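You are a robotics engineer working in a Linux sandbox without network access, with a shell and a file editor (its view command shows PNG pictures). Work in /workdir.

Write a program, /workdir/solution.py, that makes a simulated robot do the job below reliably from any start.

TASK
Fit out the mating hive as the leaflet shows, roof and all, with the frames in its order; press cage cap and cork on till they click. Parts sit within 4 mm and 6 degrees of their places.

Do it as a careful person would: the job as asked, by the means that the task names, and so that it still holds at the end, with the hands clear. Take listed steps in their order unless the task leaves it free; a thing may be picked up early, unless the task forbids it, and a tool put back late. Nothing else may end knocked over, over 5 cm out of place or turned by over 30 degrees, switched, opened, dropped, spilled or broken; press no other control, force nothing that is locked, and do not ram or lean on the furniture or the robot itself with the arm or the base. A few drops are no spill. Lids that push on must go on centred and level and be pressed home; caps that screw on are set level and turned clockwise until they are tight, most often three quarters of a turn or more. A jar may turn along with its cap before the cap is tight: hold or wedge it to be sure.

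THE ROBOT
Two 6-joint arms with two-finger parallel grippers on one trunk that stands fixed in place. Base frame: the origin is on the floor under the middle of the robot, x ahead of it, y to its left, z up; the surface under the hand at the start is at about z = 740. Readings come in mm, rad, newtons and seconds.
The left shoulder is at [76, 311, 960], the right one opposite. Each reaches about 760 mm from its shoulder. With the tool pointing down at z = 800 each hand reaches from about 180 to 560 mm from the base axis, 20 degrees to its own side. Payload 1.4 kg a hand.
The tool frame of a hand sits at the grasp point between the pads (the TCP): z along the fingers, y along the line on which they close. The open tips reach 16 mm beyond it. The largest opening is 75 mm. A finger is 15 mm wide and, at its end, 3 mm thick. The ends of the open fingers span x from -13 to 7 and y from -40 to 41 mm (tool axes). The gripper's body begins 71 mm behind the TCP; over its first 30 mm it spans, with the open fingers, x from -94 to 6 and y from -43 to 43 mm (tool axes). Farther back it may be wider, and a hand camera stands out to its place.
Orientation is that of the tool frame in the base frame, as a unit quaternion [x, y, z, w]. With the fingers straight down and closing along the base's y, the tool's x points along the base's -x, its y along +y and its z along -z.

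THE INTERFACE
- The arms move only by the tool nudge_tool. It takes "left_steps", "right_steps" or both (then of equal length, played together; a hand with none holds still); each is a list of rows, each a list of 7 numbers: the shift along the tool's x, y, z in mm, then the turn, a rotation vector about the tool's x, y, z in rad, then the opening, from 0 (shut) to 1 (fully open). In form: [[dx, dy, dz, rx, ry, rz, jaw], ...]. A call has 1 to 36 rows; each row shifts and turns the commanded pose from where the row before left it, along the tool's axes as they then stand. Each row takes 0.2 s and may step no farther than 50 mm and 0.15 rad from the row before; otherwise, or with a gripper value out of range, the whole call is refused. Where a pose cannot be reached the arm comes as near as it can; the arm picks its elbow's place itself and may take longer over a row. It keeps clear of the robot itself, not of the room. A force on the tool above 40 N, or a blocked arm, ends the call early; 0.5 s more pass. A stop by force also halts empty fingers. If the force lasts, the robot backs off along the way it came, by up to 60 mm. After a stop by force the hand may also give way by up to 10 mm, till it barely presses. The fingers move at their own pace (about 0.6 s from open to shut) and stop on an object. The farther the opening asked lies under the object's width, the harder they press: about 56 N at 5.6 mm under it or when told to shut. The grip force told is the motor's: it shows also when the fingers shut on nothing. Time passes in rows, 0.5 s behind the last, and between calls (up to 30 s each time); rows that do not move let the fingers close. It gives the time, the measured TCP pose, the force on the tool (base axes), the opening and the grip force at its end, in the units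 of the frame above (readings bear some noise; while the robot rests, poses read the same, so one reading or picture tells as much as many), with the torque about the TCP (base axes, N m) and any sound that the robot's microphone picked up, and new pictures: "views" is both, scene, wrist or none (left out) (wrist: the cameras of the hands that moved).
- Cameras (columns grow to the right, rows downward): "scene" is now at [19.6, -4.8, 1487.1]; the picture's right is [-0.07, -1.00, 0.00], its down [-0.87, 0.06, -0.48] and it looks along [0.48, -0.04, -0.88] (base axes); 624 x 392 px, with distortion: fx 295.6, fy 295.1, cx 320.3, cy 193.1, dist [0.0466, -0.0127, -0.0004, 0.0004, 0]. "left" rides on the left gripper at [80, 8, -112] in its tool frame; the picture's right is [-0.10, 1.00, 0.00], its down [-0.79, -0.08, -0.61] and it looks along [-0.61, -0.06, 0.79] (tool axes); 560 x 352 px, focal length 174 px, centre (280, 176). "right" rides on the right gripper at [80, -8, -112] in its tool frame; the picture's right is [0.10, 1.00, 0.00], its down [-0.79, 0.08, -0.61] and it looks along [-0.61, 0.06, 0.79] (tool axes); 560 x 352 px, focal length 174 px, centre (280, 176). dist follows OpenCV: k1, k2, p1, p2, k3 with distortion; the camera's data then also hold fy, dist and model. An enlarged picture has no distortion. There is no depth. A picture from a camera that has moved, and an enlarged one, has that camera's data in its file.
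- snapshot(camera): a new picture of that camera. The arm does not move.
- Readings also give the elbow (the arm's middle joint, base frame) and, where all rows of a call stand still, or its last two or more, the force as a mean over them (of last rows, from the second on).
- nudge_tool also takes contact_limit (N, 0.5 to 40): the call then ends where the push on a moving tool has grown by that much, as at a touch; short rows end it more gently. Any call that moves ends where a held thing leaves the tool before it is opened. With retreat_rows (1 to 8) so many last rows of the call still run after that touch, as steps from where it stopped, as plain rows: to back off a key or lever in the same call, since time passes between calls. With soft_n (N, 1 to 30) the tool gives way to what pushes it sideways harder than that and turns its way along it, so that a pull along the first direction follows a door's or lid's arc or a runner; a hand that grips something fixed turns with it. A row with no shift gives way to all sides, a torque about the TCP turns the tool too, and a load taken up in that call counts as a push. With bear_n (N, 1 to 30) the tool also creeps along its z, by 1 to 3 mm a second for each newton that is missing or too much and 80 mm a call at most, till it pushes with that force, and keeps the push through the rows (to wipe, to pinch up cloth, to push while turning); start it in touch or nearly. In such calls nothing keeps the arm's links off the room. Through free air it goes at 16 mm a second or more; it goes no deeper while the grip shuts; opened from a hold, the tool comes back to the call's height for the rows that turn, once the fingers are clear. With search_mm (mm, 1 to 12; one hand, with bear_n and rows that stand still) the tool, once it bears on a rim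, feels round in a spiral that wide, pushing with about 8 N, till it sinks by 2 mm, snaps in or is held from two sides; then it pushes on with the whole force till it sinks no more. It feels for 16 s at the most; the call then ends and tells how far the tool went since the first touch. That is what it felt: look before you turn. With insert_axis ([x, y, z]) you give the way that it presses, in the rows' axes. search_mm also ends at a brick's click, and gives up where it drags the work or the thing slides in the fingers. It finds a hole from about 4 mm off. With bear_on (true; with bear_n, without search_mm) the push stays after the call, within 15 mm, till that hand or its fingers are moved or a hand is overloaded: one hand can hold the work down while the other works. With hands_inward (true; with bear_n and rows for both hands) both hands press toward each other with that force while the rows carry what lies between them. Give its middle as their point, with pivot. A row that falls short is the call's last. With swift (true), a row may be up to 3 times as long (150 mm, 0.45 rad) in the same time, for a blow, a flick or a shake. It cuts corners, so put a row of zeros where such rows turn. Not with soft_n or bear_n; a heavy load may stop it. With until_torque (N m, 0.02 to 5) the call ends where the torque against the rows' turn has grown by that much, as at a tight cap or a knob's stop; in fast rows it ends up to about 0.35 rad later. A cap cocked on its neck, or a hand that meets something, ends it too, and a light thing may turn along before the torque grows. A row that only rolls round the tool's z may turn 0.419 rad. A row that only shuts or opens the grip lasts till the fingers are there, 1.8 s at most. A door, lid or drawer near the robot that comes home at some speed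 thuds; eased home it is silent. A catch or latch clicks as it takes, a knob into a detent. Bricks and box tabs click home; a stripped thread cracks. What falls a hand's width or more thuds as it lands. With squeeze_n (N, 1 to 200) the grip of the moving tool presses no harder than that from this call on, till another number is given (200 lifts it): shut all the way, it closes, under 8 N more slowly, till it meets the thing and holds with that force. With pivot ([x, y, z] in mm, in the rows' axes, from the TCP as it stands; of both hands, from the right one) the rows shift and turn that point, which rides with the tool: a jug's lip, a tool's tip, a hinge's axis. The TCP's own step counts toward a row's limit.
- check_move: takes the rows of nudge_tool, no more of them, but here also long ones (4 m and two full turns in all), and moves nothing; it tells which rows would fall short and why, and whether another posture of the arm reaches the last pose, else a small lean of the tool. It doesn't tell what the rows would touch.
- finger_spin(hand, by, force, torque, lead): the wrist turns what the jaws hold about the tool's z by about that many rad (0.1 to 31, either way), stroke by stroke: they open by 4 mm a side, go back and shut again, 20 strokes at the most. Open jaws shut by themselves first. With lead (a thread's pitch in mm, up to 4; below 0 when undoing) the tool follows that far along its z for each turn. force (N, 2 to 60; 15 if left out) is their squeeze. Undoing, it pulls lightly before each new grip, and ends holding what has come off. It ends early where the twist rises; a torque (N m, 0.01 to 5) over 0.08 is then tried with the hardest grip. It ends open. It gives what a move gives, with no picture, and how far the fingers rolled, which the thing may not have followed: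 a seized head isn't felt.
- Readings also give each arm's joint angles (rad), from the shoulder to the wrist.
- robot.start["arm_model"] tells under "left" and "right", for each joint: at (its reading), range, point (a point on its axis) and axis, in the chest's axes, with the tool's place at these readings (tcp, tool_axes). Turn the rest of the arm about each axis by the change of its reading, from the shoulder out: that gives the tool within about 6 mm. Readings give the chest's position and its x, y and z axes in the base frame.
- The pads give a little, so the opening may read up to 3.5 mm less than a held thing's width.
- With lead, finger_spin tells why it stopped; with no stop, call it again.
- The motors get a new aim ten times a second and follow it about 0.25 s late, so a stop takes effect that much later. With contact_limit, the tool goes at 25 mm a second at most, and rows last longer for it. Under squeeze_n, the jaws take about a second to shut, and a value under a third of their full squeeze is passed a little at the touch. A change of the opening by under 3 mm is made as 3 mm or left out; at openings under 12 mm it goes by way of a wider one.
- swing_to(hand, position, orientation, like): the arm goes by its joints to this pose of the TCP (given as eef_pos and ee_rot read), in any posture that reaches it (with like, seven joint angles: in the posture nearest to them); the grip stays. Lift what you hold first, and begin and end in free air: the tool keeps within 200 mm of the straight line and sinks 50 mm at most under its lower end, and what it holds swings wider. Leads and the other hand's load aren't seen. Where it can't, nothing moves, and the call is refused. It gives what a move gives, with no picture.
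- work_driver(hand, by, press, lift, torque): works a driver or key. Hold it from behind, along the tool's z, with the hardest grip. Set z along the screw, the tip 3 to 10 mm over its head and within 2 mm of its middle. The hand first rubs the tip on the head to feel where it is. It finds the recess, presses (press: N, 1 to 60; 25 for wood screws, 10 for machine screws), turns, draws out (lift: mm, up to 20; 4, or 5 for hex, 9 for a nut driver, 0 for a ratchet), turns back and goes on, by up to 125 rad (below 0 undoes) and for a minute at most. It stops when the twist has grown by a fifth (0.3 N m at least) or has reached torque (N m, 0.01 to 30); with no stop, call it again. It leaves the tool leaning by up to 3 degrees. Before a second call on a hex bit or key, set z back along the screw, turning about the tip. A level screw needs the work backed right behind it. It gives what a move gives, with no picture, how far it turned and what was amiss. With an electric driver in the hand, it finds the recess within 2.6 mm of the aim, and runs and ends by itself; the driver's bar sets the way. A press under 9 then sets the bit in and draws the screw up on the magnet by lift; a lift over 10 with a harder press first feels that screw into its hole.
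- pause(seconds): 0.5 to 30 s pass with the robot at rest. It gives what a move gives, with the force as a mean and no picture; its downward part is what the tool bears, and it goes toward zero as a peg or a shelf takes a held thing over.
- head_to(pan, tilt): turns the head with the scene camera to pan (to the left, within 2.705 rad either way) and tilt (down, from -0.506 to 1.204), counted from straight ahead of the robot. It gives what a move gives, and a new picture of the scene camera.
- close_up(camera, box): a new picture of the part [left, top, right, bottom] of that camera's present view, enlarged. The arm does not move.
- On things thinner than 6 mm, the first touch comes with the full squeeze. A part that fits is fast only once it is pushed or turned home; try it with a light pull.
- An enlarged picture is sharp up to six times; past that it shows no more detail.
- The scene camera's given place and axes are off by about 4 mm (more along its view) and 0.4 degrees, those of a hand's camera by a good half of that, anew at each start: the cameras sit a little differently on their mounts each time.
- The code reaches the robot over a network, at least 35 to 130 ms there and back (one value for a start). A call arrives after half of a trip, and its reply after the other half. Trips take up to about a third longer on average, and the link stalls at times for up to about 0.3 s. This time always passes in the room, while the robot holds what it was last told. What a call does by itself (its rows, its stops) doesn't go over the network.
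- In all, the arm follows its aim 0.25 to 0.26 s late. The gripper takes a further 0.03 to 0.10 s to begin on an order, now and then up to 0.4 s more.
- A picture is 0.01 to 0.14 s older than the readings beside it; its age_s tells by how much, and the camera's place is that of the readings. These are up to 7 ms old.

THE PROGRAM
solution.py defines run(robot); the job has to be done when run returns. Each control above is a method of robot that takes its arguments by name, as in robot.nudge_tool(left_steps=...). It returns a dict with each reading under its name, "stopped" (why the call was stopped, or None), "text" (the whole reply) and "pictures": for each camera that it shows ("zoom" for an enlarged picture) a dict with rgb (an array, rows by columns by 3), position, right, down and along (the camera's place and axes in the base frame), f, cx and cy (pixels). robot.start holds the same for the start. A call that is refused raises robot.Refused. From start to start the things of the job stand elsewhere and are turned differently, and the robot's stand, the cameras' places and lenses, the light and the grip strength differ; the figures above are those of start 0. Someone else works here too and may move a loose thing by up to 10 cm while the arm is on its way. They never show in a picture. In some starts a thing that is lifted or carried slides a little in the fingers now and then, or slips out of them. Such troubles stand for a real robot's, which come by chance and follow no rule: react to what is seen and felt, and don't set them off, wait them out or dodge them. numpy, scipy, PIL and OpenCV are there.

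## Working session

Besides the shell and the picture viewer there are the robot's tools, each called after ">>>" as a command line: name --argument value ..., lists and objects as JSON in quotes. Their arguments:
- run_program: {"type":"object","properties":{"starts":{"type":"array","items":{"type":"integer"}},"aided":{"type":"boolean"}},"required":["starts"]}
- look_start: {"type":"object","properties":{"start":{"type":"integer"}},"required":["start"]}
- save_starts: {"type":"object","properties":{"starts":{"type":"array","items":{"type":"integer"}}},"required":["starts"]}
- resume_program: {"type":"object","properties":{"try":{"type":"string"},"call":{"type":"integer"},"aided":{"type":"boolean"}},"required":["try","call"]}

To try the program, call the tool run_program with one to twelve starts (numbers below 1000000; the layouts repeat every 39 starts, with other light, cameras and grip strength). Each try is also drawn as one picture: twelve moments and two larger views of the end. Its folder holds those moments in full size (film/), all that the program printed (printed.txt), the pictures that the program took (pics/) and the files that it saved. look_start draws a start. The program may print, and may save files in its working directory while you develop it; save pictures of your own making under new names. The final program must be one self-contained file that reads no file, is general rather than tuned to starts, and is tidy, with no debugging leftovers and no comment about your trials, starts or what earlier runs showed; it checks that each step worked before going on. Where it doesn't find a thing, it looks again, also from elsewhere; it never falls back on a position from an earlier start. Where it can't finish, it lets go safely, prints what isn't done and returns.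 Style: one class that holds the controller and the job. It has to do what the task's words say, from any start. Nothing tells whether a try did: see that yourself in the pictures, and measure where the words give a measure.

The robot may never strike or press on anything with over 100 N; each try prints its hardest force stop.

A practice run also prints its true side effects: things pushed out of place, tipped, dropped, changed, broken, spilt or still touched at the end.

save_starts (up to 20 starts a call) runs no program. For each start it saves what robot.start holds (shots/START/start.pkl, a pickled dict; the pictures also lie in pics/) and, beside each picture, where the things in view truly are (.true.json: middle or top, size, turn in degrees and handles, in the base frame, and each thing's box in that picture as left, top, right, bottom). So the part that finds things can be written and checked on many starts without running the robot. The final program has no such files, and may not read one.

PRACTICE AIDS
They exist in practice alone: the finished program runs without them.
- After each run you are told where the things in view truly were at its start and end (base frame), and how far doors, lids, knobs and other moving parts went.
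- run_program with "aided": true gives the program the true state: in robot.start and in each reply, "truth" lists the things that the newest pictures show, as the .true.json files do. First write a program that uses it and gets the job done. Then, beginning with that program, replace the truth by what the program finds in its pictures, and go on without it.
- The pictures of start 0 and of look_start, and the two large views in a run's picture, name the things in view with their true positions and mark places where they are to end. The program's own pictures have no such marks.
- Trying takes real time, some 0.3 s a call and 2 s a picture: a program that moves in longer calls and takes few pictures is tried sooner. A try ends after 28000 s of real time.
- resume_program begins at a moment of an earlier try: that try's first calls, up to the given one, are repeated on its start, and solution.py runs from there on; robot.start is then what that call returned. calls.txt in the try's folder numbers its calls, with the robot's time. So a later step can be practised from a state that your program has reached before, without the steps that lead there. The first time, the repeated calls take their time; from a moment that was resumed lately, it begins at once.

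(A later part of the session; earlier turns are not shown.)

```bash
cd /workdir; sed -n 1,62p src/60_plan.py; cat src/50_find.py
```

```text
# ---------------------------------------------------------------- clearances

ROBOT = body("robot", pose())


def gaps(balls, bodies, far=40.0):
    """Distance from each ball to the nearest body, up to a limit."""
    flat = np.array(balls.reshape(-1, 4).T, np.float32, order="C")
    points, radii, least = flat[:3], flat[3], np.full(flat.shape[1], far, np.float32)
    for thing in bodies:
        form, corners = thing.shape, np.float32(corners_of(thing))[..., None]
        near = np.flatnonzero(np.maximum(corners.min(0) - points, points - corners.max(0)).max(0) < least + radii)
        if len(near):
            local = np.float32(thing.at[:3, :3].T @ (points[:, near] - thing.at[:3, 3:]))
            offsets = np.abs(local[:, None] - np.float32(form.middles.T[..., None]))
            offsets[0, form.round] = np.hypot(offsets[0, form.round], offsets[1, form.round])
            offsets[1, form.round] = 0
            outside = offsets - np.float32(form.halves.T[..., None])
            distance = np.sqrt((np.maximum(outside, 0) ** 2).sum(0)) + np.minimum(outside.max(0), 0)
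            least[near] = np.minimum(least[near], distance.min(0) - radii[near])
    return least.reshape(balls.shape[:-1])


def over_table(balls):
    return (balls[..., 2] - balls[..., 3] - TABLE).min(-1)


def off_table(points, ground):
    """How far points reach beyond the lines that bound the table's top."""
    return (points[..., :2] @ ground[:, :2].T + ground[:, 2]).max((-1, -2))


def off_robot(balls):
    """How far the balls stay from where the robot's guard against itself begins."""
    return gaps(np.concatenate([balls[..., :3], balls[..., 3:].clip(20)], -1), [ROBOT]).min(-1)


@cache
def filling(kind):
    """Balls that fill a thing's outline."""
    form = SHAPES[kind]
    counts = np.ceil(2 * form.half / np.clip(form.half.max() / 3.5, 12, 30)).astype(int)
    cell = form.half / counts
    middles = np.array(list(product(*[np.linspace(-h, h, n) for h, n in zip(form.half - cell, counts)]))) + form.middle
    balls = np.c_[middles, np.full(len(middles), 0.8 * np.linalg.norm(cell))]
    return balls[gaps(balls, [body(kind, pose())]) < 0]


# ---------------------------------------------------------------- grasps

def all_round(middle, width, cost):
    return [(middle, np.array([np.cos(a), np.sin(a), 0]), width, cost) for a in np.arange(6) * np.pi / 6]


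# Where the fingers may pinch a thing: the middle, the line of closing, the width, and how poor a hold it is.
FRAME_PINCHES = [((0, 0, 87), X, 19, 0), ((0, 22, 87), X, 19, 1.5), ((0, 67, 89), Z, 10, 5), ((0, 54, 50), X, 19, 6)]
PINCHES = {
    "box": ([((x, 0, 120), X, 14.4, 0) for x in (-111.8, 111.8)]
            + [((x, y, 110), Y, 14.5, 1) for x in (-80, -10, 75) for y in (-72.7, 72.7)]),
    "rack": [((x, 68.5, 89), Y, 11, abs(x) / 60) for x in (-117, -80, -40, 0, 40, 80, 117)],
    "guard": ([((0, -17, 47), X, 12, 0), ((0, -21, 52), X, 12, 0.5)]
              + [((side * x, -2, z), Y, 4, 0.5) for x, z in ((22, 46), (31, 38), (32, 48)) for side in (1, -1)]),
# ---------------------------------------------------------------- finding things in pictures

TABLE_AREA, FAR_SIDE = ((520, 0), (350, 620)), ((900, 0), (220, 400))  # the middle and half the size of where things lie
TABLE_HALF = np.array([363, 658, 0])
HANGING = TABLE + 10  # the foot of what hangs in the rack
FAIR, SURE = 0.3, 0.52  # credits of a find


def colour_odds(tone, paint, side):
    """Log odds that a tone is that of a paint on a level or an upright face, and not background."""
    def density(middle, spread):
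        return np.exp(-0.5 * (((tone - middle) / spread) ** 2).sum(-1)) / np.prod(spread, axis=-1)

    background = 0.7 * density(PAINT_TONES[0], PAINT_SPREADS[0]) + 40
    own = density(PAINT_TONES[paint] + np.multiply.outer(side, SIDE_SHADE), PAINT_SPREADS[paint])
    return np.log(own / background + 0.15).clip(max=2)


def faces(view, bodies, thing, count):
    """Points spread over what shows of a body's faces: where, their paint, and whether they are upright."""
    corners = project(view, carry(thing.at, thing.shape.hull))[0].clip(-2000, 3000)
    steps = np.arange(8 * count)[:, None] * [0.7549, 0.5698] % 1
    rays = rays_of(view, corners.min(0) + steps * np.ptp(corners, axis=0))
    far, who, _, _ = cast(view.at[:3, 3], rays, [thing])
    rays = rays[(who == 0) & ~in_the_dark(view.at[:3, 3] + far[:, None] * rays, bodies)][:count]
    far, who, paint, normal = cast(view.at[:3, 3], rays, [thing] + [other for other in bodies if other is not thing])
    points = view.at[:3, 3] + far[:, None] * rays
    seen = (who == 0) & in_sight(view, points)
    return Record(points=points[seen], paint=paint[seen], side=normal[seen, 2] < 0.5, share=seen.sum() / max(len(rays), 1))


def balanced(values, groups):
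    """A mean that falls steeply where any one group's values are low."""
    counts = np.bincount(np.array(groups, int))
    means = (np.bincount(np.array(groups, int), values) + 0.1) / (counts + 1)
    return np.prod(means ** (counts / max(len(groups), 1))) * len(groups) / (len(groups) + 3)


def proof(views, bodies, thing):
    """How well the views bear a body out: by edges and by colour (each about 0 to 1), and how much of it shows."""
    edges, runs, colours, paints, share = [], [], [], [], 0
    others = [other for other in bodies if other is not thing]
    for number, view in enumerate(views):
        marks, face = outline(view, bodies, [thing], 120), faces(view, bodies, thing, 150)
        if len(marks.points) and len(face.points):
            beside = [cast(view.at[:3, 3], rays_of(view, marks.pixels + side * marks.across), others)[1] for side in (-3, 3)]
            own = beside[0] == beside[1]
            places, weights = crossings(view, marks, 4)
            edges += list((weights * np.exp(-0.5 * places ** 2 / (1 + (0.6 * marks.scale[:, None]) ** 2))).max(1)[own])
            runs += list(4 * number + np.round(np.arctan2(*marks.across[own].T) * 4 / np.pi) % 4)
            seen = tones(sample(view.image, project(view, face.points)[0])) - view.table
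            off = (seen - PAINT_TONES[face.paint] - np.outer(face.side, SIDE_SHADE)) / PAINT_SPREADS[face.paint]
            colours += list(1 / (1 + ((off ** 2).mean(1) / 3) ** 2))
            paints += list(face.paint)
            share = max(share, face.share)
    return Record(edges=balanced(edges, runs), colour=balanced(colours, paints), share=share)


def uncovered(view, known, above):
    """A mask of the pixels that show neither the robot nor known bodies; of the rack and its frames, only above a height."""
    covered = np.ones(view.size[::-1], np.uint8)
    covered[1:-1, 1:-1] = 0
    for thing in known:
        lowest = above if thing.kind in ("rack", *FRAMES) else 0
        for corners in (carry(thing.at, part.corners) for part in thing.shape.pieces):
            pixels, depth = project(view, corners.clip([-np.inf, -np.inf, lowest]))
            if depth.min() > 5 and corners[:, 2].max() > lowest:
                cv2.fillConvexPoly(covered, cv2.convexHull(pixels.round().astype(np.int32)), 1)
    for pixel, depth, radius in zip(*project(view, view.blind[:, :3]), view.blind[:, 3]):
        if depth > radius:
            cv2.circle(covered, tuple(int(v) for v in pixel), int(radius * view.f / depth), 1, -1)
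    return 1 - cv2.dilate(covered, np.ones((5, 5), np.uint8))


def resized(view, factor):
    image = cv2.resize(view.image, None, fx=factor, fy=factor, interpolation=cv2.INTER_AREA)
    return Record(**{**vars(view), "image": image, "f": view.f * factor, "centre": (view.centre + 0.5) * factor - 0.5,
                     "size": np.array(image.shape[1::-1])})


def evened(view, known):
    """A view with the shadows on the table evened out, and a map of how much of it looks like table."""
    small = resized(view, min(1, (view.at[2, 3] - TABLE) / view.f / 3))
    tone, free = tones(small.image) - view.table, uncovered(small, known, TABLE)
    weight = np.exp(-0.5 * ((tone[..., 1:] / [0.05, 0.08]) ** 2).sum(-1)) * free * (np.abs(tone[..., 0] + 0.6) < 1)
    light, weight, free = (cv2.resize(cv2.GaussianBlur(np.float32(plane), (0, 0), 12), tuple(view.size))
                           for plane in (weight * tone[..., 0], weight, free))
    shade = (light / (weight + 0.02)).clip(max=0)[..., None]
    return Record(**{**vars(view), "image": np.float32((view.image + 8) * np.exp(-shade) - 8),
                     "table_share": (weight + 0.02) / (free + 0.02)})


def unexpected(view, known):
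    """A mask of the pixels that don't look like the known body that should show there."""
    pixels = np.indices(view.size[::-1]).reshape(2, -1)[::-1].T
    _, who, paint, normal = cast(view.at[:3, 3], rays_of(view, pixels), known)
    off = (tones(view.image).reshape(-1, 3) - view.table - tone_of(paint, normal)) / PAINT_SPREADS[paint]
    odd = np.uint8((who >= 0) & ((off ** 2).mean(1) > 2.5)).reshape(view.size[::-1])
    return cv2.dilate(cv2.erode(odd, np.ones((3, 3), np.uint8)), np.ones((11, 11), np.uint8)) * uncovered(view, [], 0)


def heights_at(places, known):
    """The level of the table, or of the known body on it, at some places."""
    eye = np.r_[places.mean(0), 2e4]
    return (eye[2] - cast(eye, unit(np.c_[places, np.full(len(places), TABLE + 50)] - eye), known)[0]).clip(TABLE)


def heap_of(thing, known):
    """The room that a lost thing may take up, lying on the table or on known bodies."""
    ground = heights_at(middle_of(thing)[:2] + list(product(range(-60, 61, 20), repeat=2)), known).max()
    return body("heap", pose((*middle_of(thing)[:2], ground + min(2 * np.linalg.norm(thing.shape.half), 90))))


def landing_heights(kind, known, near, reach):
    """A function that tells how far above the table a thing would come to lie, in an attitude and at some spots."""
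    ends, size = SHAPES[kind].edges[:, :2], int(max(reach) + np.linalg.norm(SHAPES[kind].half)) // 3 + 4
    cells = np.indices((2 * size, 2 * size)).reshape(2, -1).T
    relief = cv2.erode(np.float32(heights_at(near + 3 * (cells - size), known)).reshape(2 * size, -1), np.ones((3, 3), np.uint8))
    dice = np.random.default_rng(0)
    ends, shares = ends[dice.integers(len(ends), size=50)], dice.uniform(size=(50, 1))
    own = np.r_[dice.permutation(SHAPES[kind].hull)[:16], shares * ends[:, 0] + (1 - shares) * ends[:, 1]]

    def landing(turned, spots):
        points = carry(turned, own)
        row, column = (np.int32((points[:, k, None] + spots[:, k] - near[k]) / 3 + size + 0.5) for k in (0, 1))
        return (relief[row, column] - points[:, 2:]).max(0).clip(0)
    return landing


def clues(view, known, top, spots, fallen):
    """A coarse copy of a view, with its tones and its edges by direction; blank where a thing can't show."""
    small = resized(view, min(1, 0.7 * np.median(np.linalg.norm(spots - view.at[:3, 3], axis=1)) / view.f))
    small.free = uncovered(small, known, top) | (unexpected(small, known) if fallen else 0)
    small.tone = np.float32(tones(small.image) - view.table)
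    gx, gy = (cv2.Sobel(small.tone * np.float32([1, 2, 2]), -1, *order) / 4 for order in ((1, 0), (0, 1)))
    xx, yy, xy = (gx * gx).sum(-1), (gy * gy).sum(-1), (gx * gy).sum(-1)
    strength, angle = np.sqrt(xx + yy), np.arctan2(2 * xy, xx - yy)
    strength = strength ** 2 / (strength ** 2 + 0.015) * small.free
    small.edges = [strength * np.exp(3 * np.cos(angle - k * np.float32(np.pi / 4)) - 3) for k in range(8)]
    return small


def candidates(view, known, kind, rests, near, reach, fallen):
    """The poses, resting in one of the given ways within reach of a place, in the order in which they suit a view.

    A fallen thing may lie on known bodies.
    """
    form = SHAPES[kind]
    radius, middle = np.linalg.norm(form.half), carry(rests[0], form.middle)
    step = np.clip(radius / 11, 3, 9)
    spots = np.array(list(product(*[np.arange(c - r, c + r + 1, step) for c, r in zip(near, reach)], [0])))
    pixels, depth = project(view, spots + middle)
    border = radius * view.f / depth.clip(40)[:, None] / 2
    open_table = (sample(view.table_share, pixels) > 0.15) & (gaps(np.c_[spots + middle, 0 * depth], known, 1.0) > 0)
    spots = spots[(depth > 40) & ((pixels > -border) & (pixels < view.size + border)).all(1) & (open_table | fallen | (radius > 70))]
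    if not len(spots):
        return
    small = clues(view, known, carry(rests[0], form.hull)[:, 2].max() - 8, spots + middle, fallen)
    landing = fallen and landing_heights(kind, known, near, reach)
    disc = cv2.getStructuringElement(cv2.MORPH_ELLIPSE, (int(0.6 * step) * 2 + 1,) * 2)
    maps = [cv2.blur(cv2.dilate(edge, disc), (3, 3)) for edge in small.edges]
    clutter = 0.12 + 0.8 * np.mean(maps, axis=0)
    maps = [2 * (edge - clutter) * small.free for edge in maps]
    paints = sorted({part.paint for part in form.pieces})
    maps += [0.5 * colour_odds(small.tone, paint, side) * small.free for paint in paints for side in (0, 1)]
    maps, (height, width) = np.array(maps, np.float32).ravel(), small.free.shape
    lens = np.array([[small.f, 0, small.centre[0] + 0.5], [0, small.f, small.centre[1] + 0.5], [0, 0, 1]])
    lens, eye, found = lens @ view.at[:3, :3].T, view.at[:3, 3], []
    sight = eye - spots - middle
    cells = np.round(unit(sight)[:, :2] / 0.35) @ [1, 100]
    for rest in rests:
        sweep = full_turn(kind, rest)
        yaws = np.linspace(0, sweep, int(np.ceil(sweep * radius / step / 1.5)), endpoint=False)
        patterns = {}
        for cell in np.unique(cells):
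            here = spots[cells == cell]
            toward = unit(sight[cells == cell].mean(0))
            for yaw in yaws:
                key = round(wrap(np.arctan2(toward[1], toward[0]) - yaw) / 0.4), round(np.arcsin(toward[2]) / 0.25)
                if key not in patterns:
                    patterns[key] = pattern(kind, rest, key[0] * 0.4, key[1] * 0.25)
                marks, face = patterns[key]
                turned = spin(Z, yaw)
                if fallen:
                    here[:, 2] = landing(turned @ rest, here)
                base = np.float32((here - eye) @ lens.T)
                ends = project(small, carry(turned, np.array([marks[0], marks[0] + marks[1]])) + here.mean(0))[0]
                layer = np.r_[np.round(np.arctan2(*(ends[1] - ends[0]).T[::-1]) * 8 / np.pi + 4) % 8,
                              8 + 2 * np.searchsorted(paints, face.paint) + face.side].astype(np.int32)
                own = np.float32(carry(turned, np.r_[marks[0], face.points]) @ lens.T)
                nearness = 1 / np.maximum(own[:, 2:] + base[:, 2], 1)
                column, row = (((own[:, k, None] + base[:, k]) * nearness).clip(0, size - 1).astype(np.int32)
                               for k, size in enumerate((width, height)))
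                score = maps.take(row * width + column + (layer * height * width)[:, None]).mean(0)
                for _ in range(3):
                    peak = here[score.argmax()].copy()
                    found.append((score.max(), peak, turned @ rest))
                    score[np.abs(here[:, 0] - peak[0]) + np.abs(here[:, 1] - peak[1]) < 4 * step] = 0
    best = []
    for score, spot, turned in sorted(found, key=lambda entry: -entry[0])[:300]:
        at = pose(spot) @ turned
        if score > 0.02 and all(mismatch(kind, at, other) > 2.5 * step for other in best) and fits_in(kind, at, known, 2 * step):
            best.append(at)
            yield at


def fits_in(kind, at, known, overlap):
    """Whether a thing in a pose reaches no farther than so much into the known things."""
    form = SHAPES[kind]
    core = (form.middles + (form.halves - overlap).clip(0) * np.array(list(product((-1, 0, 1), repeat=3)))[:, None]).reshape(-1, 3)
    return (gaps(np.c_[carry(at, core), np.zeros(len(core))], known, 1.0) < -overlap / 3).mean() < 0.08


def pattern(kind, rest, azimuth, elevation):
    """Some edge points (with their directions) and face points of a resting thing, as seen from a direction."""
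    thing = body(kind, rest)
    toward = np.array([np.cos(azimuth) * np.cos(elevation), np.sin(azimuth) * np.cos(elevation), np.sin(elevation)])
    view = Record(at=frame_of(carry(rest, thing.shape.middle) + 700 * toward, np.cross(toward, [0.01, 0, 1]), -toward),
                  f=1400, centre=np.full(2, 1000.0), size=np.full(2, 2000), blind=np.zeros((0, 4)))
    marks = outline(view, [thing], [thing], 60)
    some = np.linspace(0, len(marks.points) - 1, 40).astype(int)
    return (marks.points[some], marks.tangents[some]), faces(view, [thing], thing, 24)


def mismatch(kind, first, second):
    """How far the corners of a thing lie apart in two poses, allowing for its symmetry."""
    hull = SHAPES[kind].hull
    return np.linalg.norm(carry(first @ likenesses(kind), hull) - carry(second, hull), axis=-1).max(-1).min()


def on_table(thing, shift, turn):
    """The play of a thing that may slide and turn on its support."""
    return [thing], freedoms(pose(carry(thing.at, thing.shape.middle)), [shift, shift, 0, 0, 0, turn])


def in_the_air(thing, shift, turn):
    """The play of a thing that may also be tilted or raised."""
    return [thing], freedoms(pose(middle_of(thing)), [shift] * 3 + [turn] * 3)


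def tried(views, known, kind, at, play, turn, likelihood=1.0):
    """A thing fitted to views from a first pose, with its proof; None if there is no room for it there."""
    thing = body(kind, at)
    fit(views, known + [thing], [thing], [play(thing, 4, turn)], stages=(0, 1))
    thing.proof = proof(views, known + [thing], thing)
    thing.proof.edges *= likelihood
    return thing if fits_in(kind, thing.at, known, 6) and corners_of(thing)[:, 2].min() > TABLE - 4 else None


def search(views, known, kind, rests, near, reach, fallen=False):
    """The best supported pose of a thing near a place, with its proof; None if nothing there resembles it."""
    views, found = [evened(view, known) for view in views], []
    for view in views:
        for rank, at in zip(range(16), candidates(view, known, kind, rests, near, reach, fallen)):
            if rank > 4 and any(found) and credit(best_of(found).proof) > SURE:
                break
            found.append(tried(views, known, kind, at, on_table, 5 / np.linalg.norm(SHAPES[kind].half)))
            found.append(fallen and tried(views, known, kind, at, in_the_air, 10 * DEG, 0.85))
    return best_of(found)


def best_of(finds):
    return max(filter(None, finds), key=lambda thing: credit(thing.proof), default=None)


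def credit(shown):
    return shown.edges * shown.colour ** 0.5 * min(1, 0.5 + shown.share)


def find(views, known, kind):
    """Looks all over the table for a thing as it usually stands; frames and feeder may hang in the rack."""
    frames = [thing.at[:2, 3] for thing in known if thing.kind in FRAMES and not thing.base]
    row = (np.mean(frames, axis=0), (125, 125)) if frames else TABLE_AREA
    if kind in FRAMES:
        top = search(views, known, kind + " top", [pose(HANGING * Z)], *row)
        return top and Record(**vars(body(kind, top.at)), proof=top.proof)
    for rack in (thing for thing in known if thing.kind == "rack" and kind == "feeder"):
        found = search(views, known, kind, [pose(HANGING * Z)], rack.at[:2, 3], (130, 130))
        if found and credit(found.proof) > FAIR and (np.abs(carry(inverse(rack.at), found.at[:3, 3])[:2]) < [115, 25]).all():
            return found
    return search(views, known, kind, rests_of(kind)[:1], *{"rack": row, "leaflet": FAR_SIDE}.get(kind, TABLE_AREA))


def find_table(view):
    """The lines (outward normal and offset) that bound the table's top, whose outline parts the colours best."""
    sides = np.array([X, Y, -X, -Y])
    outward = np.repeat(sides, 30, axis=0)
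    rim = (outward + np.cross(Z, outward) * np.tile(np.linspace(-0.95, 0.95, 30), 4)[:, None]) * TABLE_HALF
    places = np.array(list(product(range(450, 820, 6), range(-240, 241, 6), [TABLE], np.arange(-4, 5, 2) * DEG)))
    tops = pose(places[:, :3], np.outer(places[:, 3], Z))
    inner, outer = (tones(sample(view.image, project(view, carry(tops, rim + off * outward))[0])) for off in (-8, 8))
    top = tops[np.linalg.norm((inner - outer) * [1, 3, 3], axis=-1).clip(max=0.5).mean(1).argmax()]
    normals = sides @ top[:3, :3].T
    return np.c_[normals[:, :2], -normals @ top[:3, 3] - np.abs(sides) @ TABLE_HALF]


def visible(view, bodies, points):
    offsets = points - view.at[:3, 3]
    return in_sight(view, points) & (cast(view.at[:3, 3], unit(offsets), bodies)[0] > np.linalg.norm(offsets, axis=1) - 1)


def sharpness(view, bodies, points):
    """How well (0 to 1) a view would show small things at some points."""
    return visible(view, bodies, points) * (1.3 * view.f / np.linalg.norm(points - view.at[:3, 3], axis=1)).clip(max=1)


def choose_viewpoint(arm, points, needs, obstacles, heaps, dice):
    """The tool pose from which a hand's camera shows the neediest points best, and its merit."""
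    tips = dice.uniform((220, -600, 850), (660, 600, 1040), (4000, 3))
    azimuths = np.arctan2(*(tips - shoulder(arm.hand)).T[1::-1])
    tools = (pose(tips) @ spin(Z, azimuths) @ spin(Y, np.pi - dice.uniform(-0.3, 0.8, len(tips)))
             @ spin(Z, dice.uniform(-1.6, 1.6, len(tips))))
    tools = tools[solve(arm.hand, tools)[1] > 0.25][:600]
    hands = carry_balls(tools, hand_balls(arm.hand, arm.opening))
    balls = np.concatenate([hands, arm_balls(arm.hand, solve(arm.hand, tools)[0])[:, 3:]], 1)
    clear = np.flatnonzero((gaps(balls, obstacles, 50.0).min(1) > 45) & (gaps(balls, heaps).min(1) > 10) & (off_robot(balls) > 25))
    views = [Record(**{**vars(arm.lens), "at": tools[k] @ arm.mount, "blind": hands[k, :2 * len(FINGER)]}) for k in clear]
    likely = np.argsort([-needs @ sharpness(view, [], points) for view in views])[:60]
    merit, best = max((needs @ sharpness(views[k], obstacles, points), k) for k in likely)
    return Record(arm=arm, tool=tools[clear[best]], merit=merit)
```

```bash
cd /workdir; cat src/62_slide.py
```

```text
# ---------------------------------------------------------------- sliding things over the table

RUBS = {"box": 6.0, "rack": 3.5, "roof": 2.5}  # the force (N) that it takes
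BEARING = 6.0  # the force (N) with which the fingers bear on a thing to draw it along
PUSHER = np.concatenate([np.linspace(tip, root, 12) for tip, root in (  # balls that stand for the shut fingers
    ((3, 0, 13, 3), (-1, 0, -21, 9)), ((-3, 0, 13, 3), (-20, 0, -21, 12)), ((-9, 0, 7, 4), (-39, 0, -21, 9)))])
STRIDE, STRIDES_A_STAGE, STAGES = 2.5, 8, 6
FINGER_ERRORS = pose([(0, 0, 0), (2, 2, -3), (-2, -2, 1)])
RACK_LEEWAY = 35  # how far the rack may be slid and still be in its place
SHOVABLE = ("guard", "landing board", "roof", "crown board")


def wrench_at(points, forces):
    return np.concatenate(np.broadcast_arrays(forces, np.cross(points, forces)), -1)


def drag_loads(kind, poses, points):
    """The wrench (base axes) that a hand must give at each of some points to slide a thing through poses."""
    feet = carry(poses, SHAPES[kind].hull)
    rubs = RUBS[kind] * unit(np.gradient(feet, axis=0)) * [1, 1, 0]
    twisting = np.cross(feet - points[:, None], rubs).mean(1) * Z
    return wrench_at(points, rubs.mean(1)) + np.c_[0 * twisting, twisting]


def choose_stroke(kind, route, obstacles):
    """The hold that takes a thing farthest along a route; None if there is none."""
    grasps = grasps_of(kind)
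    for count in np.unique(np.ceil(len(route) * np.array([0.1, 0.2, 0.3, 0.4, 0.5, 0.65, 0.8, 1])).astype(int).clip(2))[::-1]:
        way = route[:count]
        hold = best_hold(grasps, way, obstacles, rough_costs(grasps, [way[::-1]])[0])
        if hold:
            return hold
    return None


def touch(form, at, tools):
    """Where the shut fingers come nearest to a thing: the gap, the point, and the direction in which they would press."""
    each, balls = np.arange(len(tools)), carry(tools, PUSHER[:, :3])
    local = np.float32((balls - at[..., None, :3, 3]) @ at[..., :3, :3])[:, :, None]
    toward = local.clip(*np.float32([form.middles - form.halves, form.middles + form.halves])) - local
    toward = toward.reshape(len(tools), len(PUSHER) * len(form.pieces), 3)
    apart = np.sqrt(np.einsum("nkj,nkj->nk", toward, toward)) - np.repeat(PUSHER[:, 3], len(form.pieces))
    nearest = apart.argmin(1)
    toward = (at[..., :3, :3] @ toward[each, nearest, :, None])[..., 0]
    return apart[each, nearest], balls[each, nearest // len(form.pieces)] + toward, unit(toward)


def shoved(thing, tools, directions):
    """The poses of a thing at each stage of level strokes against its side; NaN once the fingers ride over or under it."""
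    form, at, poses = thing.shape, np.tile(thing.at, (len(tools), 1, 1)), []
    gyration, tools = 0.55 * np.linalg.norm(form.half[:2] if thing.at[2, 2] > 0.9 else form.half), tools.copy()
    for _ in range(STAGES * STRIDES_A_STAGE):
        tools[:, :3, 3] += STRIDE * directions
        some = np.flatnonzero(np.isfinite(at[:, 0, 3]))
        gap, point, normal = touch(form, at[some], tools[some])
        some, gap, point, normal = (column[gap < 0] for column in (some, gap, point, normal))
        middle = carry(at[some], form.middle)
        lever = np.cross(Z, point - middle) / gyration
        sticking = directions[some] - lever * ((lever * directions[some]).sum(1) / (1 + (lever ** 2).sum(1)))[:, None]
        facing, wanted = (np.arctan2(v[:, 1], v[:, 0]) for v in (normal, sticking))
        angle = facing + wrap(wanted - facing).clip(-0.4, 0.4)
        force = np.c_[np.cos(angle), np.sin(angle), 0 * angle]
        twist = 0.7 * (lever * force).sum(1)
        amount = -gap / ((force + lever * twist[:, None]) * normal).sum(1).clip(0.2)
        at[some] = pose(middle + amount[:, None] * force, np.outer(amount * twist / gyration, Z)) @ pose(-middle) @ at[some]
        at[some[(normal[:, 2] < -0.55) | (normal[:, 2] > 0.25)]] = np.nan
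        poses.append(at.copy())
    return np.array(poses[STRIDES_A_STAGE - 1::STRIDES_A_STAGE])


def lowered(thing, tools):
    """Tool poses moved down till the shut fingers meet a thing."""
    for _ in range(8):
        tools = pose(np.outer(touch(thing.shape, thing.at, tools)[0].clip(max=20), -Z)) @ tools
    return tools


def drawn(thing, tools, directions):
    """The poses of a thing at each stage of strokes that bear on it; NaN where the fingers would slip or tip it."""
    gap, point, normal = touch(thing.shape, thing.at, lowered(thing, pose(5 * Z) @ tools))
    corners = corners_of(thing)
    feet = corners[corners[:, 2] < TABLE + 4, None, :2] + list(product((-6, 6), repeat=2))
    footing = ConvexHull(feet.reshape(-1, 2)).equations
    force = 0.6 * directions - Z
    holds = (gap < 1) & ((unit(force) * normal).sum(1) > 0.85) & (normal[:, 2] < -0.6)
    for foot in (point, point + (point[:, 2:] - TABLE) * force):
        holds &= (foot[:, :2] @ footing[:, :2].T + footing[:, 2]).max(1) < 0
    lengths = STRIDE * STRIDES_A_STAGE * np.arange(1, STAGES + 1)
    return pose(np.multiply.outer(lengths, np.where(holds[:, None], directions, np.nan))) @ thing.at


def random_strokes(thing, bearing, dice):
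    """Level strokes of the shut fingers on a thing or against it: tool poses, shifts, kinds, what each does, and its cost."""
    corners, count = corners_of(thing), 20000
    tips = dice.uniform(corners.min(0) + [-20, -20, 4], corners.max(0) + [20, 20, 8], (count, 3))
    azimuths, tilts, rolls = dice.uniform((0, 0, -1.8), (2 * np.pi, 1, 1.8), (count, 3)).T
    tools = pose(tips, np.outer(azimuths, Z)) @ spin(Y, np.pi - 75 * DEG * tilts ** 0.6) @ spin(Z, rolls) @ pose(-14.5 * Z)
    tools = tools[np.abs(gaps(carry_balls(tools, PUSHER), [thing]).min(1) - 9) < 3]
    tools = lowered(thing, tools) if bearing else tools
    balls = carry_balls(pose(6 * Z * bearing) @ tools[:, None] @ BACKING, hand_balls("left", 0))
    clear = np.minimum(gaps(balls, [thing], 6.0).min((1, 2)) - 1, over_table(balls[:, 0]) - 6 * bearing)
    tools = np.repeat(tools[clear > 2][:4000 // len(thing.shape.pieces)], 2, axis=0)
    turns = dice.uniform(-1, 1, len(tools)) * (np.pi if bearing else 1.3)
    directions = unit((spin(Z, turns)[:, :3, :3] @ touch(thing.shape, thing.at, tools)[2][..., None])[..., 0] * [1, 1, 0])
    directions = carry(spin(Z, turns), X) if bearing else directions
    outcomes = np.array([(drawn if bearing else shoved)(thing, tools @ error, directions) for error in FINGER_ERRORS])
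    stages, some = np.nonzero(np.abs(np.diff(outcomes[0], axis=0, prepend=[0 * tools + thing.at])).max((-1, -2)) > 0.05)
    ends, lengths = outcomes[:, stages, some], STRIDE * STRIDES_A_STAGE * (stages + 1)
    spreads = np.linalg.norm(np.ptp(carry(ends, thing.shape.hull), axis=0), axis=-1).max(-1)
    columns = (tools[some], lengths[:, None] * directions[some], np.full(len(some), bearing), ends[0] @ inverse(thing.at),
               3 + 3 * bearing + lengths / 60 + spreads / 6)
    return [column[spreads < 40] for column in columns]


@cache
def strokes_of(kind, up):
    """Strokes for a thing that rests with one of its directions pointing up."""
    thing, dice = body(kind, resting(kind, unit(np.array(up)))), np.random.default_rng(0)
    thing.shape = shape([part for part in thing.shape.pieces if part.paint != PAINT["black"]])
    batches = [random_strokes(thing, bearing, dice) for bearing in [True] * 6 + [False] * 12 * (kind in SHOVABLE)]
    columns = [np.concatenate(column) for column in zip(*batches)]
    tools, shifts, bearing, changes, costs = (column[np.argsort(columns[-1])] for column in columns)
    return Record(kind=kind, rest=thing.at, tools=tools, shifts=shifts, bearing=bearing, changes=changes, costs=costs, alike=1)


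def strokes_from(strokes, place, hand):
    """The numbers of the strokes that a hand reaches on a thing at a place, and what each costs there."""
    wrists = strokes.tools[:, :3, 3] - strokes.tools[:, :3, :3] @ WRIST_TO_TCP
    some = np.flatnonzero(np.linalg.norm(wrists - carry(inverse(place), shoulder(hand)), axis=1) < 605)
    some = some[::len(some) // 25000 + 1]
    some = some[solve(hand, place @ strokes.tools[some])[1] > 0.04]
    rooms = np.min([solve(hand, place @ pose(k * strokes.shifts[some]) @ strokes.tools[some])[1] for k in (0, 1)], axis=0)
    return some[rooms > 0.04], (strokes.costs[some] + 10 * (0.25 - rooms).clip(0))[rooms > 0.04]


def clear_stroke(strokes, place, hand, numbers, obstacles):
    """The first of some strokes on a thing at a place that keeps clear of all else; None if none does."""
    shares = np.linspace(0, 1, 6)
    ways = place @ pose(shares[:, None] * strokes.shifts[numbers, None]) @ strokes.tools[numbers, None]
    tools = np.concatenate([ways, ways[:, :1] @ BACKING[2:], ways[:, -1:] @ BACKING[2:]], 1)
    postures, rooms = solve(hand, tools)
    balls = np.concatenate([carry_balls(tools, hand_balls(hand, 0)), arm_balls(hand, postures)[..., 4:, :]], -2)
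    margins = np.min([gaps(balls, obstacles, 8.0).min(-1), off_robot(balls) - 10, over_table(balls[..., 2 * len(FINGER):, :]),
                      150 * rooms], (0, 2))
    for number, way in zip(numbers[margins > 5], ways[margins > 5]):
        poses = place @ between(pose(), strokes.changes[number], shares) @ strokes.rest
        apart = gaps(carry_balls(poses, filling(strokes.kind)), obstacles, 3.0).min(1)
        if apart.min() > apart[0] - 2:
            return Record(hand=hand, bearing=strokes.bearing[number], way=way, poses=poses, options=strokes,
                          tool=strokes.tools[number], place=place @ strokes.changes[number])
    return None


def choose_shoves(thing, priors, obstacles, ground):
    """Chains of strokes that each bring a thing to another place, the most promising first.

    priors tells what each grasp would cost each hand from then on.
    """
    strokes, grasps = strokes_of(thing.kind, tuple(thing.at[2, :3].round(2))), grasps_of(thing.kind)
    useful = [np.flatnonzero(row)[::row.sum() // 110 + 1] for row in np.isfinite(priors)]

    def cells_of(places):
        return np.round(places[..., :2, 3] / 25) @ [1e4, 100] + np.round(heading(places) / (24 * DEG)) % 15

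    def hopes(places):
        lacks = [50 * (0.25 - solve(hand, places[:, None] @ strokes.rest @ grasps.tools[some])[1]).clip(0) + row[some]
                 for hand, some, row in zip(HANDS, useful, priors)]
        return np.concatenate(lacks, 1).min(1) + ((off_table(places[:, None, :3, 3], ground) + 110).clip(0) / 15) ** 2

    place = pose(middle_of(thing) * [1, 1, 0], heading(thing.at @ inverse(strokes.rest)) * Z)
    queue, seen, chain, spent, trials = [], {cells_of(place)}, [], 0, 0
    while True:
        for hand in HANDS:
            numbers, costs = strokes_from(strokes, place, hand)
            numbers, costs = numbers[costs.argsort()], np.sort(costs)
            places = place @ strokes.changes[numbers]
            cells, firsts, which = np.unique(cells_of(places), return_index=True, return_inverse=True)
            for k, hope in enumerate(hopes(places[firsts])):
                some = np.flatnonzero(which == k)
                some, cost = some[::len(some) // 25 + 1], spent + costs[some].mean()
                heappush(queue, (cost + hope, cells[k], id(chain), hand, cost, chain, place, numbers[some]))
        stroke = None
        while not stroke:
            if not queue or trials > 1500:
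                return
            _, cell, _, hand, spent, chain, place, numbers = heappop(queue)
            if cell not in seen:
                stroke, trials = clear_stroke(strokes, place, hand, numbers, obstacles), trials + 1
        seen.add(cell)
        chain, place, trials = [*chain, stroke], stroke.place, trials + 12
        yield chain


def lanes_of(thing, actions):
    """Bodies that stand for the room which some strokes on a thing and some moves of it take up."""
    lanes = []
    for action in actions:
        if hasattr(action, "poses"):
            lanes += [body(thing.kind, at) for at in action.poses[1::2]] + [body("hand", at) for at in action.way[::-5]]
        else:
            lanes += [body("hand", way[k] @ action.tool) for way in (action.leave, action.join) for k in (0, -1)]
    return lanes


# ---------------------------------------------------------------- where the box should stand

CLEARING = {"roof": 40, "crown board": 25, "guard": 12, "landing board": 8, "cage": 7, "feeder": 6, "float": 5, "cap": 4, "cork": 4}
HANDOVERS = {"roof": np.inf, "crown board": np.inf, "guard": 60}  # the cost of passing a thing to the other hand


def turned_about(thing):
    """Ways of a thing as it lies, were it turned all round at a handy place."""
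    level = pose(middle_of(thing) * [-1, -1, 0]) @ thing.at
    return pose((400, 300, 0), np.outer(np.arange(12) * 30 * DEG, Z))[:, None] @ np.array([level, level])


def needs_of(things):
    """For each part still to be fitted: its way in the box's axes, the grasps that suit it, and what it costs to get them."""
    needs, fitted = [], {"box": body("box", pose())}
    for part in STEPS:
        thing, way, grasps = things.get(part.name), fitted[part.base].at @ part.way, grasps_of(part.kind)
        if thing and not thing.base:
            farther = np.linalg.norm([middle_of(thing) - shoulder(hand) for hand in HANDS], axis=1)
            handover = np.where(farther > farther.min() + 40, HANDOVERS.get(part.kind, 14), 0)
            pickable = np.isfinite(rough_costs(grasps, turned_about(body(part.kind, rests_of(part.kind)[0])))).any((0, 1))
            costs = np.minimum(rough_costs(grasps, [pose(upward(0, 30)) @ thing.at])[0],
                               np.where(pickable, handover[:, None] + 8 + grasps.costs, np.inf))
            costs = np.repeat(costs.reshape(2, -1, grasps.alike).min(2), grasps.alike, axis=1)
            some = np.flatnonzero(np.isfinite(costs).any(0))
            margins = gaps(carry_balls(way[0] @ grasps.tools[some], hand_balls("left", grasps.widths[some] + 9)),
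                           fitted.values()).min(1)
            costs[:, some] += crowding(margins)
            some = np.random.default_rng(0).permutation(some[margins > 1])[:200]
            needs.append(Record(way=way, priors=costs[:, some], fitted=list(fitted.values()), grasps=Record(
                tools=grasps.tools[some], widths=grasps.widths[some], costs=grasps.costs[some])))
        fitted[part.name] = body(part.kind, fitted[part.base].at @ part.seat)
    return needs


def floor_gaps(kind, poses, thing):
    """How far a thing stands from the floor that another one would cover in some poses."""
    middle, half = SHAPES[kind].middle[:2], SHAPES[kind].half[:2]
    balls = carry_balls(thing.at, filling(thing.kind))
    balls = balls[balls[:, 2] < TABLE + 150]
    outside = np.abs(carry(inverse(poses), balls[:, :3])[..., :2] - middle) - half
    return (np.linalg.norm(outside.clip(0), axis=-1) + outside.max(-1).clip(max=0) - balls[:, 3]).min(-1, initial=np.inf)


def smoothed(route):
    """A route with its corners rounded off."""
    fine = np.concatenate([route[:1]] + [between(a, b, np.array([0.5, 1])) for a, b in zip(route, route[1:])])
    return np.array([fine[0], *[between(a, b, 0.5) for a, b in zip(fine, fine[2:])], fine[-1]])


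def choose_stand(things, ground, staying, kept_clear=()):
    """A route for the box to where its parts can be fitted best, and the things in its way; some things can't give way."""
    box = things["box"]
    others = [thing for thing in things.values() if thing is not box and not thing.base]
    sweepers = [box] + [thing for thing in things.values() if thing.kind == "landing board" and thing.base]
    offsets = np.stack(np.meshgrid(np.arange(-9, 5), np.arange(-6, 7), np.arange(30), indexing="ij"), -1)
    numbers = np.arange(offsets[..., 0].size).reshape(offsets.shape[:3])
    offsets, start = offsets.reshape(-1, 3), numbers[9, 6, 0]
    poses = pose(box.at[:3, 3] + offsets * [20, 20, 0], np.outer(heading(box.at) + 12 * DEG * offsets[:, 2], Z))
    apart = np.min([[floor_gaps(own.kind, poses @ inverse(box.at) @ own.at, thing) for thing in others] for own in sweepers], axis=0)
    blocked = apart < np.minimum(apart[:, [start]] - 1, 7)
    prices = np.array([1000 if among(thing, staying) else CLEARING.get(thing.kind, 1000) for thing in others])
    feet = carry(poses, box.shape.hull)
    too_near = (off_table(feet, ground) > -10) | (feet[..., 0].min(1) < 225)
    links = []
    for shift in product((-1, 0, 1), repeat=3):
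        ends = np.roll(numbers, shift, (0, 1, 2)).ravel()
        lengths = 0.01 + 0.3 * np.linalg.norm(shift) + prices @ (blocked[:, ends] & ~blocked) + 1000 * too_near[ends]
        links.append(np.c_[lengths, numbers.ravel(), ends][np.abs(offsets[ends] - offsets)[:, :2].max(1) < 2])
    lengths, *pairs = np.concatenate(links).T
    totals, before = dijkstra(csr_matrix((lengths, np.array(pairs, int))), indices=start, return_predecessors=True)
    totals += 4 * (totals > 0) + 500 * np.any([floor_gaps("box", poses, lane) < 5 for lane in kept_clear], axis=0)
    if not all(things[part.name].base for part in STEPS[:2]):
        totals += prices.clip(max=60) @ np.array([floor_gaps("apron", poses, thing) < 0 for thing in others])
    nodes, needs = np.flatnonzero((totals < totals.min() + 100) & (offsets.sum(1) % 2 == 0)), needs_of(things)
    hopeless = 15 if kept_clear else 150

    def rough(need, nodes):
        return (rough_costs(need.grasps, poses[nodes, None] @ need.way) + need.priors).min((1, 2), initial=np.inf).clip(max=hopeless)

    for need in needs:
        totals[nodes] += rough(need, nodes)
        nodes = nodes[totals[nodes] < totals[nodes].min() + 40]
    lasting, best, least = [thing for thing in others if CLEARING.get(thing.kind, 1000) > 20], start, np.inf
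    for node in sorted(nodes, key=totals.__getitem__)[:80]:
        for need in needs:
            if totals[node] < least and need.way[0, 2, 3] < 60 and need.way[0, 1, 3] < -60:
                hive = [body(thing.kind, poses[node] @ thing.at) for thing in need.fitted]
                hold = best_hold(need.grasps, poses[node] @ need.way, lasting + hive, need.priors)
                totals[node] += min(hold.cost if hold else np.inf, hopeless) - rough(need, [node])[0]
        if totals[node] < least:
            best, least = node, totals[node]
    route = [best]
    while route[0] != start:
        route.insert(0, before[route[0]])
    return Record(route=poses[route], blockers=[thing for thing, hit in zip(others, blocked[:, route].any(1)) if hit])
```

```bash
cd /workdir; cat dev/hooks.py; cat tools/ev.sh tools/lg.sh; ls runs | tail -20; grep -h "Trouble" runs/0{27,28,29,30}*/*/printed.txt runs/0{27,28,29,30}*/printed.txt 2>/dev/null | sort | uniq -c | sort -rn | head -30
```

```text
import pickle, time, traceback, json
np.set_printoptions(precision=1,suppress=True,linewidth=200)
KIND={'hive box':'box','mouse guard':'guard','frame feeder':'feeder','feeder float':'float','queen cage':'cage','cage cap':'cap','feed cork':'cork','hive roof':'roof','frame rack':'rack'}
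def dd(A,B): return np.r_[B[:3,3]-A[:3,3],turn_of(B@inverse(A))/DEG]
def V(v,p=1): return '['+' '.join(('%.*f'%(p,x)).replace('-0.0','0').replace('.0','') if p else '%d'%round(x) for x in v)+']'
class Dev(HiveFitter):
    def __init__(s,robot):
        s.f=open('log.txt','w'); s.log=[]; s.t=0; s.n=0; s.truth=[]; s.t0=time.time(); s.looks=[]; s.np=0; s.alltruth={}
        super().__init__(robot)
    def say(s,*a): print('%d|%.0f'%(s.n,s.t),*a,file=s.f,flush=True)
    def state(s):
        return dict(things={n:(t.kind,t.at,t.base) for n,t in s.things.items()},ground=s.ground,lost=dict(s.lost),clicked=set(s.clicked),head=s.head and Record(**{**vars(s.head),'image':None}),
            arms={h:{**vars(a),'held':a.held and a.held.name,'lens':None,'origin':a.origin} for h,a in s.arms.items()},n=s.n,t=s.t)
    def restore(s,S):
        s.things={n:Record(**{**vars(body(k,at,n)),'base':b}) for n,(k,at,b) in S['things'].items()}; s.ground,s.clicked,s.head,s.n,s.lost=S['ground'],S['clicked'],S['head'],S['n'],S.get('lost',{})
        for h,a in S['arms'].items(): vars(s.arms[h]).update({**a,'lens':s.arms[h].lens,'held':a['held'] and s.things[a['held']]})
    def order(s,control,**k):
        s.n+=1
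        try: r=super().order(control,**k)
        except RuntimeError: s.n-=1; raise
        s.t=r.get('time_s',s.t); s.reply=r
        extra=[l for l in r.get('text','').split('\n') if l and not l.startswith(('time_s','left_','right_','chest','head pan','left joints','right joints','stops so far'))]
        if r.get('stopped') or (extra and control not in('snapshot','close_up','head_to')): s.say('   !',control,r.get('stopped'),extra)
        if r.get('truth') is not None and r.get('pictures'):
            s.truth=[t for t in s.truth or [] if k.get('camera')=='scene' and all(t['name']!=u['name'] for u in r['truth'])]*(s.log[-1][1] in('snapshot','close_up') if s.log else 0)+r['truth']
            for t in s.truth: s.alltruth[t['name']+(str(np.round(np.array(t['centre'])/15)) if t['name']=='brood frame' else '')]=t
        s.log.append((s.n,control,{h:(a.aim,a.q,a.opening,a.held and a.held.name,a.sag,a.slack,r.get(h+'_contact_force'),r.get(h+'_ft_torque')) for h,a in s.arms.items()},s.t))
        return r
    def force(s,arm): return V(s.reply.get(arm.hand+'_contact_force',[0]),0)
    def true_rel(s,thing,truth=None):
        "estimate minus truth of a thing's middle, relative to the box where it is seen"
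        def T(th):
            c=[t for t in truth or s.truth or [] if KIND.get(t['name'],t['name'])==th.kind]
            return min(c,key=lambda t:np.linalg.norm(t['centre']-middle_of(th))) if c else None
        t=T(thing)
        if not t: return ''
        e=middle_of(thing)-t['centre']; b=s.things.get('box'); tb=b and T(b); out='err'+V(e); tilt=np.arccos(thing.at[2,2].clip(-1,1))/DEG
        if t['tilt'] or tilt>2: out+=' tilt %s/%.0f'%(t['tilt'],tilt)
        if tb and thing is not b:
            eb=middle_of(b)-tb['centre']; loc=(np.array(t['centre'])-tb['centre'])@spin(Z,tb['yaw']*DEG)[:3,:3]+b.shape.middle-thing.shape.middle
            if np.linalg.norm(loc[:2])<150: out='rel'+V((e-eb)@b.at[:3,:3])+out[out.index(']')+1:]+' TRUE%s y%.0f'%(V(loc),wrap((t['yaw']-tb['yaw'])*DEG)/DEG)
        return out
    def interpret(s,views,carrier=None,unsure=None,loose=False,guesses=(),depth=2.5):
        pre=s.state(); r=super().interpret(views,carrier,unsure,loose,guesses,depth)
        s.looks.append(dict(n=s.n,hand=carrier and carrier.hand,pre=pre,post=s.state(),unsure=unsure and unsure.name,loose=loose,guesses=guesses,views=[Record(**{**vars(v),'image':None}) for v in r.views],truth=s.truth))
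        if not carrier: s.say('  head %.2f %s %.2f %s'%(support(r),unsure.name[:5],support(r,unsure),s.true_rel(unsure)))
        return r
    def look(s,arm,focus=None,with_head=False,**k):
        e0=tool_of(arm); g0=arm.grip if arm.held else None; s.truth=[]
        r=super().look(arm,focus,with_head,**k); ch=[t for t in [arm.held,k.get('unsure')] if t]
        s.say('  look',arm.hand[0],V(dd(e0,tool_of(arm))[:3]),'' if g0 is None else 'grip'+V(dd(pose(),inverse(arm.grip)@g0),0),'%.2f'%support(r),'st%.2f'%s.stereo(arm,tool_of(arm)) if with_head and arm.held else '',' ; '.join('%s %.2f %s'%(t.name[:5],support(r,t),s.true_rel(t)) for t in ch))
        return r
    def settle(s,arm,goal,point,weights,within,tries=5):
        m0=correction(arm,goal,point,weights).miss; n=s.n; super().settle(arm,goal,point,weights,within,tries)
        if s.n>n: s.say('  settle %.1f>%.1f/%d'%(m0,correction(arm,goal,point,weights).miss,s.n-n))
    def pinch(s,thing,move):
        s.say('PINCH',thing.name,move.hand,'cost %.1f'%move.cost,'open',V(move.openings,0),'tool',V(move.tool[:3,3],0),'z',V((thing.at@move.tool)[:3,2]*10,0),'at',V(middle_of(thing),0))
        try: return super().pinch(thing,move)
        finally: s.say('  opening',s.arms[move.hand].opening)
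    def feed(s,arm,at,point,lag=5.5):
        ok=super().feed(arm,at,point,lag); s.say('  feed','%.1f'%ok,V(dd(at,arm.held.at)),s.force(arm)); return ok
    def press(s,arm,force,till):
        a=tool_of(arm); super().press(arm,force,till); s.say('  press',V(dd(a,tool_of(arm))),s.force(arm),s.heard)
    def show(s,arm,near,base): s.say('  show'); super().show(arm,near,base)
    def edge_away(s,arm): r=super().edge_away(arm); s.say('  ! edge_away',r); return r
    def drag(s,thing,route): s.say('DRAG',thing.name,V(dd(route[0],route[-1]),0)); super().drag(thing,route)
    def shove(s,thing,st): s.say('SHOVE',thing.name,st.hand,'bearing'*int(st.bearing),V(middle_of(body(thing.kind,st.poses[-1]))-middle_of(thing),0),V(dd(thing.at,st.poses[-1])[5:],0)); a=thing.at; m=middle_of(thing); super().shove(thing,st); s.say('  shoved',V(middle_of(thing)-m,0),V(dd(a,thing.at)[5:],0))
    def move_to_stop(s,thing,m): s.say('STOP',thing.name,V(m.join[0,:3,3],0)); super().move_to_stop(thing,m)
    def refind(s,thing,views,reach): a=thing.at; c=super().refind(thing,views,reach); s.say('  refind',thing.name,'%.2f'%c,V(dd(a,thing.at),0),s.true_rel(thing)); return c
    def inspect(s,part,arm=None):
        ok=super().inspect(part,arm); sh,tu=off_seat(part.kind,s.things[part.name].at,s.things[part.base].at@part.seat); s.say('RESULT',part.name,ok,V(sh),V(tu/DEG)); return ok
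    def seek(s,names,views,least,*a):
        had=set(s.things); d=super().seek(names,views,least,*a); T=list(s.alltruth.values())
        new=[t for n,t in s.things.items() if n not in had]
        if new or d: s.say('  seek',' ; '.join('%s%s %.2f %s'%('?'*any(t is o for o in d),t.name[:9],credit(t.proof),s.true_rel(t,T)) for t in new+d))
        return d
    def survey(s):
        s.say('SURVEY'); first=not s.head; ok=super().survey()
        if first: s.leaf()
        return ok
    def leaf(s):
        if 'leaflet' in s.things:
            p=s.order('close_up',camera='scene',box=box_around(s.head,corners_of(s.things['leaflet']),2,6))['pictures']['zoom']; cv2.imwrite('leaf.png',p['rgb'][...,::-1])
    def persist(s,action):
        def logged():
            pickle.dump(s.state(),open('state%d.pkl'%s.n,'wb'))
            try: return action()
            except RuntimeError as e: s.say('TROUBLE',e); raise
        return super().persist(logged)
    def close(s):
        pickle.dump(dict(log=s.log,looks=s.looks),open('data.pkl','wb')); pickle.dump(s.alltruth,open('alltruth.pkl','wb')); s.say('real %.0f cpu %.0f'%(time.time()-s.t0,time.process_time()))
def main(robot,job):
    d=Dev(robot)
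    try: job(d)
    except Exception: d.say(traceback.format_exc()); print('CRASH',traceback.format_exc()[-300:])
    finally: d.close()
#!/bin/bash
# main events only
awk -F'|' -v a=${2:-0} -v b=${3:-99999} '$1+0>=a && $1+0<=b' runs/$1/log.txt | grep -E "TROUBLE|RESULT|DRAG|SHOVE|shoved|STOP|  ! |Error|real|refind" | sed -E 's/ +/ /g; s/; the commanded pose is now the measured one//g' | cut -c1-${W:-130}
#!/bin/bash
# lg.sh run from to : condensed log between call numbers
awk -F'|' -v a=${2:-0} -v b=${3:-99999} '$1+0>=a && $1+0<=b' runs/$1/log.txt | grep -v "  seek" | sed -E 's/ ; box [0-9.]+ err.*//; s/ +/ /g; s/the commanded pose is now the measured one//g' | cut -c1-${W:-150}
027_start2
027_start20
027_start29
027_start7
028_start2
028_start20
028_start29
028_start9
029_start0
029_start20
029_start29
029_start9
030_start0
030_start13
030_start20
030_start21
030_start28
030_start4
030_start5
030_start9
     15 Trouble: no hand can bring the guard to its place.
     14 Trouble: nothing is seen of the cork.
     12 Trouble: the right arm finds no way.
      9 Trouble: the guard isn't between the fingers.
      8 Trouble: the left arm was short of its aim.
      8 Trouble: the fingers met something by the guard.
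      8 Trouble: the cork is in the box's way.
      8 Trouble: no hand can bring the landing board to its place.
      8 Trouble: no hand can bring the cap to its place.
      7 Trouble: nothing is seen of the second brood frame.
      6 Trouble: the guard is in the box's way.
      6 Trouble: the fingers met something by the landing board.
      4 Trouble: the landing board doesn't go in.
      4 Trouble: nothing is seen of the foundation frame.
      3 Trouble: the float is gone.
      2 Trouble: the landing board isn't where it was.
      2 Trouble: the landing board is gone.
      2 Trouble: the foundation frame doesn't go in.
      2 Trouble: the float isn't between the fingers.
      2 Trouble: the cork is gone.
      2 Trouble: nothing is seen of the float.
      1 Trouble: the second brood frame is gone.
      1 Trouble: the roof doesn't go in.
      1 Trouble: the right arm was stopped in row 2 (right hand): the force on the tool passed its limit at 46 N (the readings are from after the stop); the commanded pose is now the measured one.
      1 Trouble: the right arm was stopped in row 15 (right hand): the force on the tool passed its limit at 40 N (the readings are from after the stop); the commanded pose is now the measured one.
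      1 Trouble: the right arm doesn't reach.
      1 Trouble: the left arm was stopped in row 9 (left hand): the held thing left the tool; the commanded pose is now the measured one.
      1 Trouble: the left arm was stopped in row 8 (left hand): the force on the tool passed its limit at 42 N (the readings are from after the stop); the commanded pose is now the measured one.
      1 Trouble: the left arm was stopped in row 7 (left hand): the held thing left the tool; the commanded pose is now the measured one.
      1 Trouble: the left arm was stopped in row 20 (left hand): the held thing left the tool; the commanded pose is now the measured one.
```

```bash
cd /workdir; mkdir -p dev/src_v7; cp src/* dev/src_v7/; W=170 tools/ev.sh 030_start9 | head -90
```

```text
23|67 STOP cork [350 -460 740]
24|109 ! edge_away False
24|109 TROUBLE the right arm finds no way
31|109 STOP cork [350 -460 740]
31|109 ! edge_away False
31|109 TROUBLE the right arm finds no way
38|109 STOP cork [350 -460 740]
38|109 ! edge_away False
38|109 TROUBLE the right arm finds no way
45|109 STOP cork [350 -460 740]
48|144 refind cork 0.48 [1 0 0 0 0 6] err[-6.2 -1.5 0]
49|148 ! nudge_tool stopped in row 15 (right hand): the force on the tool passed its limit at 40 N (the readings are from after the stop) ['stopped in row 15 (right hand)
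50|149 TROUBLE the right arm was stopped in row 15 (right hand): the force on the tool passed its limit at 40 N (the readings are from after the stop)
62|161 STOP roof [550 -420 740]
86|204 STOP crown board [270 -460 740]
112|254 STOP cap [530 -260 740]
138|304 DRAG box [-20 0 0 0 0 -60]
154|342 STOP feeder [330 580 740]
175|383 STOP landing board [510 280 740]
231|472 RESULT landing board True [0.6 0 0] [0 0 0]
311|566 RESULT guard True [0.4 -0.5 0] [0 0 -0.2]
365|628 RESULT foundation frame True [-0.8 -0.2 0] [0 0 -0.4]
424|694 RESULT brood frame True [-0.3 -0.2 0] [0 0 -0.1]
479|754 RESULT second brood frame True [-0.5 0.1 0] [0 0 -0.1]
536|817 RESULT honey frame True [-0.3 1.4 0] [0 0 -0.3]
575|868 RESULT feeder True [-0.3 1.3 0] [0 0 -0.1]
575|868 STOP float [470 240 740]
634|946 RESULT float True [0.1 -0.3 0] [0 0 0]
636|952 RESULT foundation frame True [-0.3 0.3 0] [0 0 -0.4]
637|952 RESULT brood frame True [-0.4 -0.2 0] [0 0 -0.1]
638|952 RESULT second brood frame True [-0.9 0.1 0] [0 0 -0.1]
639|952 RESULT honey frame True [-0.6 1.3 0] [0 0 -0.3]
640|952 RESULT feeder True [-0.5 1.3 0] [0 0 -0.1]
672|991 RESULT crown board True [0.6 0.3 0] [0 0 0]
710|1039 RESULT cage True [1 0.3 0] [0 0 -0.4]
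710|1039 TROUBLE no hand can bring the cork to its place
1010|2220 real 3541 cpu 962
```

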